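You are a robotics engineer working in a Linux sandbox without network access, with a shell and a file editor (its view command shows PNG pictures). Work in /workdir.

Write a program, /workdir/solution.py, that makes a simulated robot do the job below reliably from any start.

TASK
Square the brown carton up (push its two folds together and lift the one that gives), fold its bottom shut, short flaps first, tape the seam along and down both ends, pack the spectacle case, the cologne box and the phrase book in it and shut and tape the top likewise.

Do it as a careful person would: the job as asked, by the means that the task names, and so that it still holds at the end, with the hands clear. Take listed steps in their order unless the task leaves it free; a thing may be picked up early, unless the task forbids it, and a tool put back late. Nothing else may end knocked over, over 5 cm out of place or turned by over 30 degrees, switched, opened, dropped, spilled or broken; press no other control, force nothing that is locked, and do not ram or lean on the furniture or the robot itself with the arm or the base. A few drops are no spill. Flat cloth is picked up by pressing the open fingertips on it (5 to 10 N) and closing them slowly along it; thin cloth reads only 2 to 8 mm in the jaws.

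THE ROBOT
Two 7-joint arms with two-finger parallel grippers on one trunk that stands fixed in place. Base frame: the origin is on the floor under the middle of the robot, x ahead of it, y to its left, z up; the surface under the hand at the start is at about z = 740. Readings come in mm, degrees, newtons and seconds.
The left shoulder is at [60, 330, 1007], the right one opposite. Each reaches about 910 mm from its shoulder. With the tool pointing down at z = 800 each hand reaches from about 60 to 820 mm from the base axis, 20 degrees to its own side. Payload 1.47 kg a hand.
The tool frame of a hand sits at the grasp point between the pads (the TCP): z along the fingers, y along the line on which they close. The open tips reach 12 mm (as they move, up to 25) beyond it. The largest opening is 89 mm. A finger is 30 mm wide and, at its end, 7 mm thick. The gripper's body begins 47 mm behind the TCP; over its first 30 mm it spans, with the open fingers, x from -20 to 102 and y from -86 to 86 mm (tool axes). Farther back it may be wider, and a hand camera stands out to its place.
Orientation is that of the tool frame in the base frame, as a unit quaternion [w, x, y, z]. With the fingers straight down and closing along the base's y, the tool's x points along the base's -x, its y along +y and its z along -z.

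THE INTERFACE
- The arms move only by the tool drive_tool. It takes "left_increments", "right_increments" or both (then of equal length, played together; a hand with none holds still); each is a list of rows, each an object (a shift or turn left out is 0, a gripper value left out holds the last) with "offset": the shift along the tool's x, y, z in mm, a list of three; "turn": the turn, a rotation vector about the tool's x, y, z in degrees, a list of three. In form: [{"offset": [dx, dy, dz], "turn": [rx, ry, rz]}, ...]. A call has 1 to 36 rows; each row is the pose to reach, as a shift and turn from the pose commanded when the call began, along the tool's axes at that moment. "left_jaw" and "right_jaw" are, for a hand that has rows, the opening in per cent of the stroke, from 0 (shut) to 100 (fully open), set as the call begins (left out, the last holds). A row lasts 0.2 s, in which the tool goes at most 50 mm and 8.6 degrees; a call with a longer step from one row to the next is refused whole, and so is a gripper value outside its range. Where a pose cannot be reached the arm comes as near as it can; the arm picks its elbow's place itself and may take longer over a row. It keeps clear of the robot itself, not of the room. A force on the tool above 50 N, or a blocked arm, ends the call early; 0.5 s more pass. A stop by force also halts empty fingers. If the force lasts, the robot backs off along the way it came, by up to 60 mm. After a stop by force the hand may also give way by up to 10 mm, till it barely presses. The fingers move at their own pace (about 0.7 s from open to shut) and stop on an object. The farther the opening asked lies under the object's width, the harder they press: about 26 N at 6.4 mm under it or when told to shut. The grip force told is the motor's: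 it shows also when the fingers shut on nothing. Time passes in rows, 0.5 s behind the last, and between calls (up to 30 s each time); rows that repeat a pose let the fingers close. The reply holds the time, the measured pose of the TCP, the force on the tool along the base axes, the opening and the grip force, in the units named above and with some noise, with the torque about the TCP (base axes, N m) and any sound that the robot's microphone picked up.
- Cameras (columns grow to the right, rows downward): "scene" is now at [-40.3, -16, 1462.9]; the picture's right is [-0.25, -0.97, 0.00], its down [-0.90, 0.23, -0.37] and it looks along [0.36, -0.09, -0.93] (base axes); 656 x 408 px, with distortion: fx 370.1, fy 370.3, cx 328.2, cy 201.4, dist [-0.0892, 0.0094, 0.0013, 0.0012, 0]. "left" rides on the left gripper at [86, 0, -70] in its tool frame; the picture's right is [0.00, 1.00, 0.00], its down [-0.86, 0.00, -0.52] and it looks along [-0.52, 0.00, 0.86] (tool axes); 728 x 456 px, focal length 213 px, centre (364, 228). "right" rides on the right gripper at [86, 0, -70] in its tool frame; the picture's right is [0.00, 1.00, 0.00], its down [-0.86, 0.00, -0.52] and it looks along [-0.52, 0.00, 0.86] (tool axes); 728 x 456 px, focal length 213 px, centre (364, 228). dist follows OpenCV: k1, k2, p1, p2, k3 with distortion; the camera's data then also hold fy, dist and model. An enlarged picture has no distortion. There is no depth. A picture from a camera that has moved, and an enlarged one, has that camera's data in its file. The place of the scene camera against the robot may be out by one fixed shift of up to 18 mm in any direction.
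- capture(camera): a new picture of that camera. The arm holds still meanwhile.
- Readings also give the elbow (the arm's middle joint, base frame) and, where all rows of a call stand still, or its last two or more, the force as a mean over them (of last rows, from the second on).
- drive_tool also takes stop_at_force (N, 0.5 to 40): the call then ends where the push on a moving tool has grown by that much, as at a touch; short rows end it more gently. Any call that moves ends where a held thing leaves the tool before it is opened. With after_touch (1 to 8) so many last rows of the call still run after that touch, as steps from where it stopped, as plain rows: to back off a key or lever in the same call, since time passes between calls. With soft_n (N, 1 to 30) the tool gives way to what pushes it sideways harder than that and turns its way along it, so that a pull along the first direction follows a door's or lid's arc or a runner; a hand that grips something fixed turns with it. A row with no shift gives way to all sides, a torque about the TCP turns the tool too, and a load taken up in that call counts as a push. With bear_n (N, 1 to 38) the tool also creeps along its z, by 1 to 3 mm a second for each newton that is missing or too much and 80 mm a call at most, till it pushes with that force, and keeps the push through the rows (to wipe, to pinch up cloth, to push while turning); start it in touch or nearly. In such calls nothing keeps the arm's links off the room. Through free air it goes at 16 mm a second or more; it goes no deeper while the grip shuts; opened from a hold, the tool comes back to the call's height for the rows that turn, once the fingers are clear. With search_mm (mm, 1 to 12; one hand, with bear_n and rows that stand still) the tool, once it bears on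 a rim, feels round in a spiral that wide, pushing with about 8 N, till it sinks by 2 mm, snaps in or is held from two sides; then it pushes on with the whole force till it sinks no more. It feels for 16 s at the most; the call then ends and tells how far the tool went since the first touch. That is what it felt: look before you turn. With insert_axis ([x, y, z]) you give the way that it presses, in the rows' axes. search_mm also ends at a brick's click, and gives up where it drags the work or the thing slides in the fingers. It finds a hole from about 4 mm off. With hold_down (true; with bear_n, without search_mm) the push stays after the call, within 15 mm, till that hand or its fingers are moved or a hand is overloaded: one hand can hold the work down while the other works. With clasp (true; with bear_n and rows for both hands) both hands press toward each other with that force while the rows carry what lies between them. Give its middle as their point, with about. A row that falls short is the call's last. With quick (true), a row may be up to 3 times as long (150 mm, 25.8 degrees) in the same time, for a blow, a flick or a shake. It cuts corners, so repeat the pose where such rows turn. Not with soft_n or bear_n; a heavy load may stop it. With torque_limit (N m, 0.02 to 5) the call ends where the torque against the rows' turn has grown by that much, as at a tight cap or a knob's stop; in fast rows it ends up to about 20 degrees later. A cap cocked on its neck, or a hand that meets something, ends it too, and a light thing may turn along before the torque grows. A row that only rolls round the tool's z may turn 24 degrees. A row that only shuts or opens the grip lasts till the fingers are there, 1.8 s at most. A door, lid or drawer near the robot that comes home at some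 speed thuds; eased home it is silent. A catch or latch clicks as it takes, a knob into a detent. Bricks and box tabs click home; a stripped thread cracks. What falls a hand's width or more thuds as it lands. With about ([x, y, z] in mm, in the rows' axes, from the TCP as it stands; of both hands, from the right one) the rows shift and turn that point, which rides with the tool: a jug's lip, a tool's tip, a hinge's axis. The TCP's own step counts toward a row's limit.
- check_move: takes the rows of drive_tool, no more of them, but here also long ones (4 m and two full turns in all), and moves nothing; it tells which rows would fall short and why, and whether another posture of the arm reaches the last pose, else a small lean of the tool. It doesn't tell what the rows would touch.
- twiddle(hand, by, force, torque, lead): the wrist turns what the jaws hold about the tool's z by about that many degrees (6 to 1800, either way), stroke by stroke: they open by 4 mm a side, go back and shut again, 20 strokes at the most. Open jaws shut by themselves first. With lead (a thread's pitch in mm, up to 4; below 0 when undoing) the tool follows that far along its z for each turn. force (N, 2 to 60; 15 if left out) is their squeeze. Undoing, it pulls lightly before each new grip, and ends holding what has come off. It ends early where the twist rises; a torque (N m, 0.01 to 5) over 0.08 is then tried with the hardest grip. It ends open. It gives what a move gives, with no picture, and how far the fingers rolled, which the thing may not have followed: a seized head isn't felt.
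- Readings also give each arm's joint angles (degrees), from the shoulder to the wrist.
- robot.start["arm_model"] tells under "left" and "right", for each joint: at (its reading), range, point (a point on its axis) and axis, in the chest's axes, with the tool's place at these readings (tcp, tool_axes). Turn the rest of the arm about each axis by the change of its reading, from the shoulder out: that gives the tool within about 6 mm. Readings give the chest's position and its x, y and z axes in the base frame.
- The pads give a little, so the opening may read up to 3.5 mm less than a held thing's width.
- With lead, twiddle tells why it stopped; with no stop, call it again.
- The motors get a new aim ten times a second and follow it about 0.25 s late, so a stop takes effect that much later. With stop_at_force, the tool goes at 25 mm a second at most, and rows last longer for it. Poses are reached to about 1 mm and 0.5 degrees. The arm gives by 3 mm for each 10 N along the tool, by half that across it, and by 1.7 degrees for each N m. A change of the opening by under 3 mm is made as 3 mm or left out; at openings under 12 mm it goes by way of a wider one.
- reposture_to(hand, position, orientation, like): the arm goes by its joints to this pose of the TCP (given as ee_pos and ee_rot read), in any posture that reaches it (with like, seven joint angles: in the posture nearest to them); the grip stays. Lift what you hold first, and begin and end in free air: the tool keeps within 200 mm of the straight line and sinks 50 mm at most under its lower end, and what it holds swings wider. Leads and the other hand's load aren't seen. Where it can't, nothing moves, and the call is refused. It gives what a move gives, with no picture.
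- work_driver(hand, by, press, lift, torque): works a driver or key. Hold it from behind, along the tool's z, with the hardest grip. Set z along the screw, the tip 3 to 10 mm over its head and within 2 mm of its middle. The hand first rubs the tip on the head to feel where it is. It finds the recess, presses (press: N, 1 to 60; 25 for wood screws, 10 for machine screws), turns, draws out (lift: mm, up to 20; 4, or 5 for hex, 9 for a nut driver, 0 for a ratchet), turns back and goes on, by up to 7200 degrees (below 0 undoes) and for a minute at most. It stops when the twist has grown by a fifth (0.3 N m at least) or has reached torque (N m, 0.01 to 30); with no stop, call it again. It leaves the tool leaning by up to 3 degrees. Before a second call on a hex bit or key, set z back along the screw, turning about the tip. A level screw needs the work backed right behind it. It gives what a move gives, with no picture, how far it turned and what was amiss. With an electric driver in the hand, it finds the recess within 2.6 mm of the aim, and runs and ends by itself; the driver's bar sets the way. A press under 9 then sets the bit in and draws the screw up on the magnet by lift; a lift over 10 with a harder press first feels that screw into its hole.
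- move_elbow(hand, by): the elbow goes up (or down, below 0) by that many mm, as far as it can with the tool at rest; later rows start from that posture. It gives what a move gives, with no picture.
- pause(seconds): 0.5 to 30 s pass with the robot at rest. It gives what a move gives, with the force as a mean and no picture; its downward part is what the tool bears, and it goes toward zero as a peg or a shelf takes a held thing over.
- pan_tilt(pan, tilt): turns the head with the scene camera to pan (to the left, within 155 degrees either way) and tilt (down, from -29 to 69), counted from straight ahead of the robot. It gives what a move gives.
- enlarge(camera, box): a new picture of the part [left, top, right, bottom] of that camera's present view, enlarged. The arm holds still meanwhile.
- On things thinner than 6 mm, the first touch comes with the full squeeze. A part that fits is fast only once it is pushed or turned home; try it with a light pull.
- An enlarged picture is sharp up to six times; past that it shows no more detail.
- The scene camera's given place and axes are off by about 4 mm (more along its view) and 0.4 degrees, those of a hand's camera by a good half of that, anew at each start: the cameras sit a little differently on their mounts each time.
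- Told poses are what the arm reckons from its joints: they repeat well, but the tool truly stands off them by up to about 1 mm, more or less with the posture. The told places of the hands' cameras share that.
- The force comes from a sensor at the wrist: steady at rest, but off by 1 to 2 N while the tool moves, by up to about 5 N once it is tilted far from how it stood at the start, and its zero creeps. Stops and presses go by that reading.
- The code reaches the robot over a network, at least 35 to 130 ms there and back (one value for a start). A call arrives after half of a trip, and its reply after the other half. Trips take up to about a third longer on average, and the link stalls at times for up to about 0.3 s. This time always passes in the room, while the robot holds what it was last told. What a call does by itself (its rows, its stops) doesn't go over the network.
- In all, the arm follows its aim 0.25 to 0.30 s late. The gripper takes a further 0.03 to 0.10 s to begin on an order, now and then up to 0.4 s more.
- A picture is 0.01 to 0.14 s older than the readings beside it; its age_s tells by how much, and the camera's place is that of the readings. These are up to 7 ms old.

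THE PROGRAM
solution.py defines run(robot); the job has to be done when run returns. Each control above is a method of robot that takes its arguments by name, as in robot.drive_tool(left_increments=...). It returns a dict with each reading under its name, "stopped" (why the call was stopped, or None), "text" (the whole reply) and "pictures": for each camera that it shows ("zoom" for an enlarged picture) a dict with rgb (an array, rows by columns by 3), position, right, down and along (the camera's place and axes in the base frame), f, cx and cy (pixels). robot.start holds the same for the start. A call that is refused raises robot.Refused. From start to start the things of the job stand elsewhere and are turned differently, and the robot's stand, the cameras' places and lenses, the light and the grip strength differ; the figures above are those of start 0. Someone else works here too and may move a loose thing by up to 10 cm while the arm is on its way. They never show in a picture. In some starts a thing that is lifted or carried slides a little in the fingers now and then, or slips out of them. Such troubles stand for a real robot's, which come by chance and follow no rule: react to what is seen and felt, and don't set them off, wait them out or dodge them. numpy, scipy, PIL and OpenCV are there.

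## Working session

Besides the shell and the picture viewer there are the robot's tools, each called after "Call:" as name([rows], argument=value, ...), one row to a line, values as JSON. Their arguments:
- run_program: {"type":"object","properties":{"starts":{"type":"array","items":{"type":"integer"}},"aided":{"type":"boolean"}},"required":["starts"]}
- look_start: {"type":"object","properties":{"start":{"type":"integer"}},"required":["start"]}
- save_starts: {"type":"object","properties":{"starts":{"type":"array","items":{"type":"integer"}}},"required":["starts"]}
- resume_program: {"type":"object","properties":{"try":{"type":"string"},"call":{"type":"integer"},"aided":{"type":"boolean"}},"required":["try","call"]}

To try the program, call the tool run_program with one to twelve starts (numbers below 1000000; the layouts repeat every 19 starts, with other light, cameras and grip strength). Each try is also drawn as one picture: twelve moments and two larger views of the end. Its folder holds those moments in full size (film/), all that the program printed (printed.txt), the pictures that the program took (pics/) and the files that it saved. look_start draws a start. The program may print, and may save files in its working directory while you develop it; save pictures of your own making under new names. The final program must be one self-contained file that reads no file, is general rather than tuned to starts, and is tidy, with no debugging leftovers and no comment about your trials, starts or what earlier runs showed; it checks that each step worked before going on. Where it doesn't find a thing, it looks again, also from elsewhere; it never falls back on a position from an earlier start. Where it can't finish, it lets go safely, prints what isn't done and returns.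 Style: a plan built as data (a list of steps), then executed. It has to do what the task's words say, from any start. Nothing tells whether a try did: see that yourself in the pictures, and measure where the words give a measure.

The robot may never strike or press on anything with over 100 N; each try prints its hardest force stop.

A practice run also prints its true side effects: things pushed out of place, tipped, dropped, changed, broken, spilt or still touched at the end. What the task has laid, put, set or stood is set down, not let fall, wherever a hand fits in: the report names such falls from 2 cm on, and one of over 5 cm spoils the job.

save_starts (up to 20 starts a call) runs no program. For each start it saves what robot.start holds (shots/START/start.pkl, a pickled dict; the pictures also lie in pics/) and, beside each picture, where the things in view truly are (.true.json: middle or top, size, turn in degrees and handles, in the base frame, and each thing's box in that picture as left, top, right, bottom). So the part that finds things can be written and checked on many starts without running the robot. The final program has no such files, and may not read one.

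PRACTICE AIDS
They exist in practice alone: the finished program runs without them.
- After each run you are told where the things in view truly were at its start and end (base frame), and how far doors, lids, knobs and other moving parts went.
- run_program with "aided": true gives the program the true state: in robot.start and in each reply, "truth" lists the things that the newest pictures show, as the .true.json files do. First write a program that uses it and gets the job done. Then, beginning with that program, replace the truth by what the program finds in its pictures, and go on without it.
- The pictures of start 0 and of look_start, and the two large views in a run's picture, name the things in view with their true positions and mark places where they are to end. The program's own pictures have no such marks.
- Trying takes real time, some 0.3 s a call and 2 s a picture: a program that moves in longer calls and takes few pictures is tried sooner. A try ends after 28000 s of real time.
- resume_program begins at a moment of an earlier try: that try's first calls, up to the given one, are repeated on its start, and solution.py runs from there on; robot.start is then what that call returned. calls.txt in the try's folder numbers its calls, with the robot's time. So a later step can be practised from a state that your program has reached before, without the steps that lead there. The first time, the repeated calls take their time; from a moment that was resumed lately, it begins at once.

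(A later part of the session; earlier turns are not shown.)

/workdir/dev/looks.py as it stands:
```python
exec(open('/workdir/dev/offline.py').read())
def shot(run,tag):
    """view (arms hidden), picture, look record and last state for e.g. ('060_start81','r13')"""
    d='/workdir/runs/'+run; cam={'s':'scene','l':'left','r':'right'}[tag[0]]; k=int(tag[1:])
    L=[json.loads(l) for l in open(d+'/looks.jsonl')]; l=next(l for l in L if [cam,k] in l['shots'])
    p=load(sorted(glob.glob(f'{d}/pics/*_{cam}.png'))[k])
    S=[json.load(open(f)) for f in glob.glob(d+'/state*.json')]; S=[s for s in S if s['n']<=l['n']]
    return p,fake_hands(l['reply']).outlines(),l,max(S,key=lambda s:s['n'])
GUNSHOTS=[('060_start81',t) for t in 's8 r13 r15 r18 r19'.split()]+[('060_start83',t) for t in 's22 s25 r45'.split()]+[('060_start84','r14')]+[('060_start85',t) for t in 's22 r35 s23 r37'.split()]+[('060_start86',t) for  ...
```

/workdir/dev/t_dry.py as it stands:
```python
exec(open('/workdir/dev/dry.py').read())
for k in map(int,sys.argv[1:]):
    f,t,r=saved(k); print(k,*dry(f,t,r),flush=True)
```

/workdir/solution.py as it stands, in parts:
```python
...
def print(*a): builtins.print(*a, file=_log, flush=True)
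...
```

```bash
cd /workdir && dev/m 95 95 n=5 | cut -c1-200; grep "inhand" runs/095_start195/log.txt | cut -c1-120; rm -rf /tmp/src_bak_095; cp -r src /tmp/src_bak_095; python3 dev/t_dry.py 0 2>&1 | tail -3 | cut -c1-250; dev/build final; wc solution.py; awk 'length>120' solution.py | wc -l; python3 -m pyflakes solution.py 2>&1 | head; grep -n "peek\|note(\|truth\|open(" solution.py
```

```text
##### 095_start195 step 15 rr|r|||r|rrrrrrr|r|rrr|s
 [10] 360 >> heard: thud
 [10] at pack:1654 move:406 play:364 check_load:394 call 360
 [10] Could not pack the cologne box: the cologne box slipped out of the fingers.
 [10] 382 >> heard: thud
 [10] at pack:1654 move:406 play:364 check_load:394 call 382
 ... 2 more
   inhand cologne box [-0.   2.6  4. ] -5.2 misfit 0.12 true centre [-14.2   0.3  15.6]
   inhand cologne box [-2.5 -2.1  7.3] -0.9 misfit 0.13 true centre [-16.1   0.4  16.4]
   inhand cologne box [0.1 2.  2.5] -4.8 misfit 0.13 true centre [-14.7  -0.2  15.9]
   inhand cologne box [-1.8  3.2  1.9] -1.1 misfit 0.14 true centre [-14.   -0.1  15.6]
   inhand phrase book [-3.6  3.3  0.3] 0.2 misfit 0.07 true centre [-19.3  -0.3  16.6]
   inhand phrase book [-3.   2.8  1.7] 5.0 misfit 0.04 true centre [-18.4  -0.3  19.7]
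   inhand tape gun [ 0.1  1.7 -1.3] 0.3 misfit 0.03 true centre [ 39.1 -18.1  42.4]
   inhand tape gun [-0.3  2.9  0.6] -0.7 misfit 0.04 true centre [ 38.8 -17.3  43.2]
   inhand tape gun [0.6 2.6 0.8] -1.0 misfit 0.03 true centre [ 38.1 -17.4  43.7]
   inhand tape gun [1.1 2.2 0.8] -1.0 misfit 0.03 true centre [ 38.5 -17.2  44.3]
0 [ 380. -210.] [1578.7  178.6] [0.16, 0.43, 0.04, 0.76, 0.0, 0.41, 0.71, 0.12, 0.1, 0.09, 0.07, 0.67, 0.77, 0.0, 0.17] [0.08, 0.04, 0.07]
 1794 10184 86088 solution.py
0
python3.13: No module named pyflakes
```

```bash
cd /workdir && cat src/6_job.py | sed -n 1,380p
```

```text
# ------------------------------------------------------------------ the steps

# Where both arms work on the carton at ease.
SQUARING_PLACE, WORKPLACE, PACKING_PLACE = vec(418, -260), vec(378, -250), vec(378, -210)


def choose_site(things, room, needs, easiest, leeway):
    """Where to work: in easy reach of both arms, and with the other things off the rectangles needs(site)."""
    others = np.vstack([pose.place(rim(name)) for name, pose in things.items()])

    def site_fault(site):
        x, y, _ = site.p
        clear = min(clearance(others, pose, np.outer([1, -1], [*half, 1000])) for pose, half in needs(site))
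        off = np.abs(site.p[:2] - easiest) / leeway
        return (fault(clear, 45) + fault(room.back - x - 118, 45) + fault(x - room.front - 55, 45)
                + np.sum(off ** 4 + 0.02 * off ** 2))

    return min((on_table(x, y) for x in range(330, 461, 10) for y in range(-400, -79, 10)), key=site_fault)


class Job:
    def __init__(self, robot):
        self.hands = Hands(robot)
        self.eyes = Eyes(self.hands)
        self.room = Room(200.0, 120.0, 550.0, 120.0)
        self.carton, self.shape = on_table(450, MIDLINE), 'flat'
        self.things = dict.fromkeys([GUN, *ITEMS], self.carton)    # where the loose things were last seen
        self.site = self.carton                                    # where the carton was set down
        self.places = {}                                           # where things that were taken up came from

    # -- getting about and finding things

    def enter(self, ways, openings):
        """Brings hands to the first poses of their ways, by way of the travel height."""
        self.hands.begin(ways, self.room)
        self.hands.move({hand: way[0] for hand, way in ways.items()}, 45, openings=openings)

    def park(self, *which):
        self.hands.withdraw()
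        for hand in which:
            rest = Pose(vec(230, 540 * SIDE[hand], TRAVEL_HEIGHT), DOWN)
            if self.hands.aim[hand].gap(rest)[0] > 10:
                self.enter({hand: [rest]}, {})

    def overhead_view(self, hand):
        lookout = Pose(vec(470, MIDLINE + 230 * SIDE[hand], TRAVEL_HEIGHT), turn(Y, -30) @ DOWN)
        self.enter({hand: [lookout]}, {hand: STROKE})
        return self.eyes.view(hand)

    def viewpoints(self):
        """Views of the table from the head, and then from high over each half."""
        self.park(*SIDE)
        for pan, tilt in HEAD_POSES:
            self.hands.call('pan_tilt', pan=pan, tilt=tilt)
            yield self.eyes.view('scene')
        yield from map(self.overhead_view, SIDE)

    def look_around(self):
        """Finds the carton and the loose things anew, roughly; gives those that are nowhere to be seen."""
        guesses = {self.shape: (self.carton, 400), **{name: (pose, 800) for name, pose in self.things.items()}}
        doubts = dict.fromkeys(guesses, ROUGH_FIT)
        poses = {name: pose for name, (pose, _) in guesses.items()}
        for view in self.viewpoints():
            for name in [name for name in guesses if doubts[name] > SURE_FIT]:
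                doubt, pose = search(name, view, *guesses[name])
                if doubt < doubts[name]:
                    doubts[name], poses[name] = doubt, pose
            if max(doubts.values()) <= SURE_FIT:
                break
        self.carton, self.things = poses.pop(self.shape), poses
        return [name for name in doubts if doubts[name] == ROUGH_FIT]

    def align_head(self):
        """Works out how far the head's camera is off its told place, from things that a hand's camera sees too."""
        self.look_around()
        view, rough = self.overhead_view('left'), self.things
        errors = [find(name, [view], rough[name], 50).pose.p - rough[name].p for name in ITEMS]
        self.eyes.offsets['scene'] = self.eyes.offsets['scene'] + np.median(errors, 0)

    def survey(self):
        unseen = self.look_around()
        require(not unseen, 'nowhere to be seen: ' + ', '.join(unseen))
        self.room = find_room(next(self.viewpoints()), self.carton, self.things)

    def home_in(self, name, guess, hover):
        """Keeps hands at hover(pose) till their cameras find the thing where they are aimed."""
        for good_enough in (GOOD_FIT, GOOD_FIT, GOOD_FIT, ROUGH_FIT):
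            sighting = find(name, self.eyes.look(hover(guess)), guess, 140)
            distance, angle = guess.gap(sighting.pose)
            require(sighting.misfit < ROUGH_FIT and angle < 60, f'"{name}" is not where it was seen')
            self.hands.move(hover(sighting.pose))
            if sighting.misfit < good_enough and distance < 15 and angle < 6:
                return sighting.pose
            guess = sighting.pose
        raise Trouble(f'no steady sight of "{name}"')

    # -- moving by the carton's frame

    def in_base(self, local, carton=None):
        """Ways in the base frame from poses or ways in the carton's, making up for a load that has slid."""
        return {hand: [(carton or self.carton) @ pose @ self.hands.slid(hand) for pose in as_way(way)]
                for hand, way in local.items()}

    def follow(self, local, step=35, **options):
        return self.hands.move(self.in_base(local), step, **options)

    def feel_way(self, local):
        self.hands.feel_way(self.in_base(local))

    def aim_at_carton(self, hover):
        self.carton = self.home_in(self.shape, self.carton, partial(self.in_base, hover))

    def approach_carton(self, local, openings, height=90):
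        """Takes the hands over the first of their poses in the carton's frame, and looks."""
        hover = {hand: way[0].moved(height * Z) for hand, way in local.items()}
        self.enter(self.in_base({hand: [hover[hand]] + way for hand, way in local.items()}), openings)
        self.aim_at_carton(hover)
        self.hands.tare(*SIDE)

    def carry_carton(self, frames, step, **options):
        """Moves the carton's frame through poses, both hands riding with it."""
        grips = {hand: self.carton.inverse() @ self.hands.aim[hand] for hand in SIDE}
        rows = fill_in([[self.carton] + frames], step, 3)[0]
        touched = self.hands.move({hand: [frame @ grip for frame in rows] for hand, grip in grips.items()}, **options)
        self.carton = frames[-1]
        return touched

    def inward(self):
        return {hand: -side * self.carton.R[:, 1] for hand, side in SIDE.items()}

    # -- checks

    def inspect(self, shape):
        """Views of both ends of the carton, which may have got a new shape."""
        top = max(np.vstack(outline(name))[:, 2].max() for name in (self.shape, shape))
        self.enter(self.in_base({hand: facing_end(hand, top) for hand in SIDE}), dict.fromkeys(SIDE, STROKE))
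        return self.eyes.look(SIDE)

    def has_become(self, shape):
        """Whether the carton shows this shape rather than its former one."""
        views = self.inspect(shape)
        former, new = (find(name, views, self.carton, 140) for name in (self.shape, shape))
        if new.misfit > min(former.misfit, GOOD_FIT):
            return False
        self.carton, self.shape = new.pose, shape
        return True

    def is_taped(self, shape, middle):
        """Whether tape shows all along the seam and down both ends."""
        views, top = self.inspect(shape), middle + LONG_HINGE + HALF_BOARD
        carton = find(shape, views, self.carton, 140).pose
        half = np.array([vec(0, along, top) for along in range(0, 97, 16)]
                        + [vec(0, HALF_LENGTH + HALF_BOARD, top - down) for down in (15, 35)])
        if not all(shows_tape(view, carton, half * vec(1, side, 1)) for view, side in zip(views, SIDE.values())):
            return False
        self.carton, self.shape = carton, shape
        return True

    def is_packed(self, name):
        item = ITEMS[name]
        area = max(area_inside(view, self.carton, item.colour) for view in self.eyes.look(['scene', *SIDE]))
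        note('area', area / (item.size[0] * item.size[1]))
        if area < 0.15 * item.size[0] * item.size[1]:
            return False
        del self.things[name]
        return True

    # -- the carton's body

    def slide_flat(self):
        """Slides the flat carton to where both folds and all later steps have room."""
        hands = self.hands
        goal = choose_site(self.things, self.room, lambda site: [(site, (40, 215))] + [
            (self.carton.toward(site, part), (118, 175)) for part in (0.25, 0.5, 0.75, 1)], SQUARING_PLACE, (60, 150))
        rest = {hand: fingertips(vec(0, 130 * side, 14), from_end(hand, 65), FOLD_OPENING, -FINGER_HALF_WIDTH)
                for hand, side in SIDE.items()}
        self.approach_carton({hand: [pose, self.carton.inverse() @ goal @ pose] for hand, pose in rest.items()},
                             dict.fromkeys(SIDE, FOLD_OPENING), 130)
        self.feel_way({hand: pose.moved(4 * Z) for hand, pose in rest.items()})
        hands.press(dict.fromkeys(SIDE, -Z), 8, 3.5)
        self.carry_carton([goal], 8)
        hands.shift(dict.fromkeys(SIDE, 130 * Z), 15)
        self.aim_at_carton({hand: pose.moved(130 * Z) for hand, pose in rest.items()})
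        require(np.all(np.less(self.carton.gap(goal), (30, 8))), 'it did not come along')

    def square_up(self):
        """Pushes the folds together, lifts the left one and bends the creases past square."""
        hands = self.hands

        def folds(*slopes):
            pairs = np.vstack([np.linspace(first, last, 9)[1:] for first, last in zip(slopes, slopes[1:])])
            return {hand: [on_folds(hand, *pair) for pair in pairs] for hand in SIDE}

        beside = {hand: on_folds(hand, 0, 0, 9) for hand in SIDE}
        whole = folds((0, 0), (63, 63), (8, 72))
        self.approach_carton({hand: [beside[hand]] + whole[hand] for hand in SIDE},
                             dict.fromkeys(SIDE, FOLD_OPENING), 110)
        self.feel_way({hand: pose.moved(8 * Z) for hand, pose in beside.items()})
        self.follow(beside, 3)
        hands.press(self.inward(), 22, 3.3)
        off_middle = np.mean([(self.carton.inverse() @ hands.pose(hand)).p[1] - beside[hand].p[1] for hand in SIDE])
        self.carton = self.carton @ STILL.moved(off_middle * Y)
        hands.shift({'left': 36 * Z + 2 * self.inward()['left']}, 2)
        self.follow(folds((13, 2), (25, 8)), 6)
        self.follow(folds((25, 8), (45, 45), (63, 63)), 10)
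        hands.wait(15)
        self.follow(folds((63, 63), (45, 41), (8, 72)), 10)
        hands.shift({hand: -25 * way for hand, way in self.inward().items()}, 3)
        self.carton = self.carton @ STILL.moved(52 * Y)

    def free_site(self, easiest):
        return choose_site(self.things, self.room, lambda site: [
            (self.carton.toward(site, part), (118, 135)) for part in (0.5, 1)], easiest, (40, 65))

    def roll(self, easiest):
        """Rolls the carton away by a quarter turn, on a site where both arms can."""
        site = self.free_site(easiest)
        if self.carton.gap(site)[0] > 90:
            self.clasp_to(site, 0)
        self.clasp_to(site, 90)

    def clasp_to(self, site, angle):
        """Clasps the end walls and, close over the table, takes the carton to a site and rolls it by an angle."""
        hands = self.hands
        frames = [site @ tipped(self.shape, part).moved(20 * Z) for part in sweep(0, angle, 15)]
        gap = 32 if self.shape == 'tube' else 18
        beside, clasp = ({hand: on_end_wall(hand, self.shape, -angle / 2, off) for hand in SIDE} for off in (gap, -2))
        rolling = [self.carton.inverse() @ frame for frame in [*frames, frames[-1].moved(-20 * Z)]]
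        self.approach_carton({hand: [beside[hand], *[frame @ clasp[hand] for frame in rolling]] for hand in SIDE},
                             dict.fromkeys(SIDE, CLASP_OPENING), 130)
        self.feel_way(beside)
        self.follow(clasp, 3)
        hands.press(self.inward(), 12, 2.5)
        try:
            self.carry_carton([self.carton.moved(20 * Z), *frames], 10)
            require(all(hands.force(hand) @ way < -4 for hand, way in self.inward().items()), 'the carton slipped out')
        finally:
            self.carton = self.site = site
            lowest = min(hands.aim[hand].p[2] for hand in SIDE)
            hands.shift(dict.fromkeys(SIDE, min(TABLE + 35 - lowest, -20) * Z), 1.5, stop_at_force=3)
            hands.shift({hand: -20 * way for hand, way in self.inward().items()}, 4)

    # -- the flaps

    def shut_bottom(self):
        """Folds opposite flaps together; the short ones go far in, so that they stay down."""
        hands = self.hands

        def arcs(on_flap, first, last):
            return {hand: [on_flap(hand, angle) for angle in sweep(first, last, 7)] for hand in SIDE}

        short, long = arcs(on_short_bottom_flap, -22, 150), arcs(on_long_bottom_flap, -22, 86)
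        across = {hand: [on_short_bottom_flap(hand, 70).moved(100 * Z), long[hand][0].moved(60 * Z), long[hand][0]]
                  for hand in SIDE}
        self.approach_carton({hand: short[hand] + across[hand] + long[hand] for hand in SIDE},
                             dict.fromkeys(SIDE, 0))
        self.feel_way({hand: way[0] for hand, way in short.items()})
        self.follow(short)
        peek(self, 'short')
        hands.press({hand: -way for hand, way in self.inward().items()}, 9, 2)
        peek(self, 'spread')
        self.follow(arcs(on_short_bottom_flap, 150, 70))
        self.follow(across, 20)
        peek(self, 'across')
        require(not self.follow(long, stop_at_force=16), 'the long flaps are blocked')
        peek(self, 'long')
        hands.shift(dict.fromkeys(SIDE, -8 * Z), 2)
        peek(self, 'pressed')
        hands.wait(20)
        self.follow(arcs(on_long_bottom_flap, 84, 35))
        hands.shift(dict.fromkeys(SIDE, 60 * Z))

    def shut_top(self):
        """Folds the short flaps, and holds them down till a long flap lies over them."""
        hands = self.hands
        angles = {'left': [*sweep(-22, 55, 7), *np.linspace(60, 99, 7), *[99] * 7],
                  'right': [*sweep(-22, 55, 7), *[55] * 7, *np.linspace(60, 94, 7)]}
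        short = {hand: [on_short_top_flap(hand, angle) for angle in angles[hand]] for hand in SIDE}

        def long(hand, first, last):
            return [on_long_top_flap(hand, angle) for angle in sweep(first, last, 7)]

        wide = {hand: on_long_top_flap(hand, -55).moved(-20 * side * X) for hand, side in SIDE.items()}
        round_corner = [short['left'][-1].moved(vec(0, 25, 45)), short['left'][-1].moved(vec(0, 100, 70)),
                        wide['left'].moved(vec(0, 120, 50)), wide['left']]
        over_the_top = [short['right'][-1].moved(vec(5, 0, 110)), short['right'][-1].moved(vec(40, -50, 110)),
                        wide['right'].at_height(TOP_UP + 190), wide['right']]
        self.approach_carton(in_turn(short, {'left': round_corner + long('left', -55, 56)},
                                     {'right': over_the_top[:2]}, {'left': long('left', 56, 90)},
                                     {'right': over_the_top[2:] + long('right', -55, 90)}),
                             {'left': 0, 'right': STROKE})
        self.feel_way({hand: way[0] for hand, way in short.items()})
        self.follow(short)
        peek(self, 'short')
        hands.shift({'right': -8 * Z}, 3)
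        hands.press({'right': -Z}, 16, 2.5)
        self.follow({'left': round_corner}, 20)
        peek(self, 'held')
        require(not self.follow({'left': long('left', -55, 56)}, stop_at_force=16), 'the near long flap is blocked')
        peek(self, 'near 62')
        self.follow({'right': over_the_top[:2]}, 15)
        peek(self, 'left alone')
        self.follow({'left': long('left', 56, 90)})
        hands.press({'left': -Z}, 14, 2.5)
        peek(self, 'near')
        self.follow({'right': over_the_top[2:]}, 25, openings={'right': 0})
        require(not self.follow({'right': long('right', -55, 86)}, stop_at_force=16), 'the far long flap is blocked')
        hands.shift({'right': -8 * Z}, 2)
        peek(self, 'far')
        hands.wait(20)
        self.follow({hand: long(hand, 84, 35) for hand in SIDE})
        hands.shift(dict.fromkeys(SIDE, 60 * Z))

    def flare_flaps(self):
        """Bends the long flaps outward, so that the gripper's knuckles fit between them."""
        ways = {hand: [inside_long_flap(hand, angle) for angle in sweep(-18, 90, 7)] for hand in SIDE}
        self.approach_carton(ways, dict.fromkeys(SIDE, 0))
        self.feel_way({hand: way[0] for hand, way in ways.items()})
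        self.follow(ways)
        self.follow({hand: way[:6:-1] for hand, way in ways.items()})
        self.hands.shift(dict.fromkeys(SIDE, 80 * Z))

    # -- taking things up and setting them down

    def way_to(self, hand, thing, grip):
        at = thing @ grip.tool
        return [self.hands.arms[hand].in_reach(thing @ grip.hover), at.moved(45 * Z), at]

    def obstacles(self, but):
        """Frames and corners of the carton and the other loose things."""
        return [(self.carton, np.vstack(outline(self.shape))),
                *[(pose, np.vstack([part, part * (X + Y)])) for name, pose in self.things.items() if name != but
                  for part in outline(name)]]

    def cramped(self, name, way, opening):
        """How badly a hand that goes this way for a thing comes near anything else."""
        poses = way[:1] + fill_in([way], 30, 30)[0]
        points = np.vstack([pose.place(part) for pose in poses for part in hand_parts(opening)])
        return (fault(min(clearance(points, *obstacle) for obstacle in self.obstacles(name)), 15)
                + fault((points[:, 2] + 10 - self.room.height(points, 15)).min(), 12))

    def awkwardness(self, name, hand, grip, onward=()):
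        """How badly a grip on a thing and the poses that follow suit a hand."""
        way = self.way_to(hand, self.things[name], grip)
        return self.cramped(name, way, grip.wide) + self.hands.fault_of(hand, [*way, *onward], self.room)

    def best_grip(self, name, grips, onward):
        """The least awkwardness, and the hand and grip that have it; onward(hand, grip) gives what follows."""
        self.hands.withdraw()
        return min(((self.awkwardness(name, *choice, onward(*choice)), *choice) for choice in product(SIDE, grips)),
                   key=itemgetter(0))

    def choose_grip(self, name, grips, onward):
        """The hand and grip that suit best, once the thing lies clear."""
        for draws_left in (2, 1, 0):
            least, hand, grip = self.best_grip(name, grips, onward)
            note('pack fault', least)
            if least < TOLERABLE or not draws_left:
                return hand, grip
            self.draw_clear(name, self.way_to_better_place(name, hand, grips))

    def way_to_better_place(self, name, taker, grips):
        """The shift over the table after which a thing is best to take."""
        thing, shoulder = self.things[name], self.hands.arms[taker].points[1] * (X + Y) + TABLE * Z

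        def way_fault(way):
            swept = np.vstack([thing.moved(part * way).place(rim(name)) for part in (0.25, 0.5, 0.75, 1)])
            end = thing.moved(way)
            x, y, _ = end.place(top_of(name))
            reach = np.linalg.norm((end @ grips[0].tool).p - shoulder)
            return (fault(min(clearance(swept, *obstacle) for obstacle in self.obstacles(name)), 15)
                    + min(self.cramped(name, self.way_to(taker, end, grip), grip.wide + 30) for grip in grips)
                    + fault(min(720 - reach, reach - 220), 150)
                    + fault(min(x - self.room.front, self.room.left - y) - 30, 60))

        return min((turn(Z, angle) @ X * length for angle in range(0, 360, 20) for length in (60, 100)), key=way_fault)

    def draw_clear(self, name, way):
        """With a fingertip, draws a thing that is out of reach or too hemmed in for a grip to a better place."""
```

```bash
cd /workdir
python3 -c "import ast,sys; ast.parse(open('solution.py').read()); import solution; print('ok')"; sed -n 1,30p solution.py; tail -62 solution.py
```

```text
ok
"""Squares up a flat carton, shuts and tapes its bottom, packs it, shuts and tapes its top.

Lengths are in mm, angles in degrees, forces in N. A thing's frame has its origin on the
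table and z up; the carton's y runs along its seam to the robot's left.
"""
import math
import re
from contextlib import suppress
from dataclasses import dataclass
from functools import partial
from itertools import product
from operator import itemgetter
from typing import Callable, NamedTuple

import cv2
import numpy as np
from scipy.optimize import minimize
from scipy.spatial.transform import Rotation

X, Y, Z = np.eye(3)
SIDE = {'left': 1, 'right': -1}
OTHER = {'left': 'right', 'right': 'left'}
TABLE = 740.0


class Trouble(Exception):
    """A step did not work out."""


class Hindered(Trouble):

# ------------------------------------------------------------------ the plan

ATTEMPTS = 6


class Step(NamedTuple):
    title: str
    actions: list
    check: Callable = None    # tells whether the step's goal is reached, where the actions do not see to that


def make_plan(job):
    def carton_step(title, shape, action, *arguments):
        return Step(title, [partial(action, *arguments)], partial(job.has_become, shape))

    def tape_steps(title, shape, middle):
        actions = [partial(job.take, GUN, 'right', TAPING_GRIP), partial(job.lay_strip, middle), job.put_back]
        return [Step(title, actions, partial(job.is_taped, shape, middle)),
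                Step('leave the tape gun in its place', [job.return_gun])]

    return [
        Step('find the things', [job.align_head, job.survey]),
        Step('square the carton up', [job.slide_flat, job.square_up], partial(job.has_become, 'tube')),
        carton_step('stand it bottom up', 'upended', job.roll, WORKPLACE),
        carton_step('fold the bottom shut', 'bottom folded', job.shut_bottom),
        *tape_steps('tape the bottom', 'bottom taped', BOTTOM_UP),
        carton_step('lay it on its side', 'on its side', job.roll, WORKPLACE),
        carton_step('stand it top up', 'open', job.roll, PACKING_PLACE),
        carton_step('spread the top flaps', 'flared', job.flare_flaps),
        *[Step(f'pack the {name}', [partial(job.pack, name)], partial(job.is_packed, name)) for name in ITEMS],
        carton_step('fold the top shut', 'top folded', job.shut_top),
        *tape_steps('tape the top', 'top taped', TOP_UP),
        Step('take the hands clear', [partial(job.park, *SIDE)]),
    ]


def carry_out(job, step):
    """Tries a step till it has worked; tells whether it has."""
    for attempt in range(ATTEMPTS):
        try:
            if attempt:
                job.recover()
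                if step.check and step.check():
                    return True
            for action in step.actions:
                action()
            require(not step.check or step.check(), 'it does not look done')
            return True
        except (Trouble, ValueError) as trouble:
            print(f'Could not {step.title}: {trouble}.')
    return False


def run(robot):
    job = Job(robot)
    plan = make_plan(job)
    for number, step in enumerate(plan):
        if not carry_out(job, step):
            job.give_up()
            print('Not done: ' + '; '.join(left.title for left in plan[number:]) + '.')
            return
```

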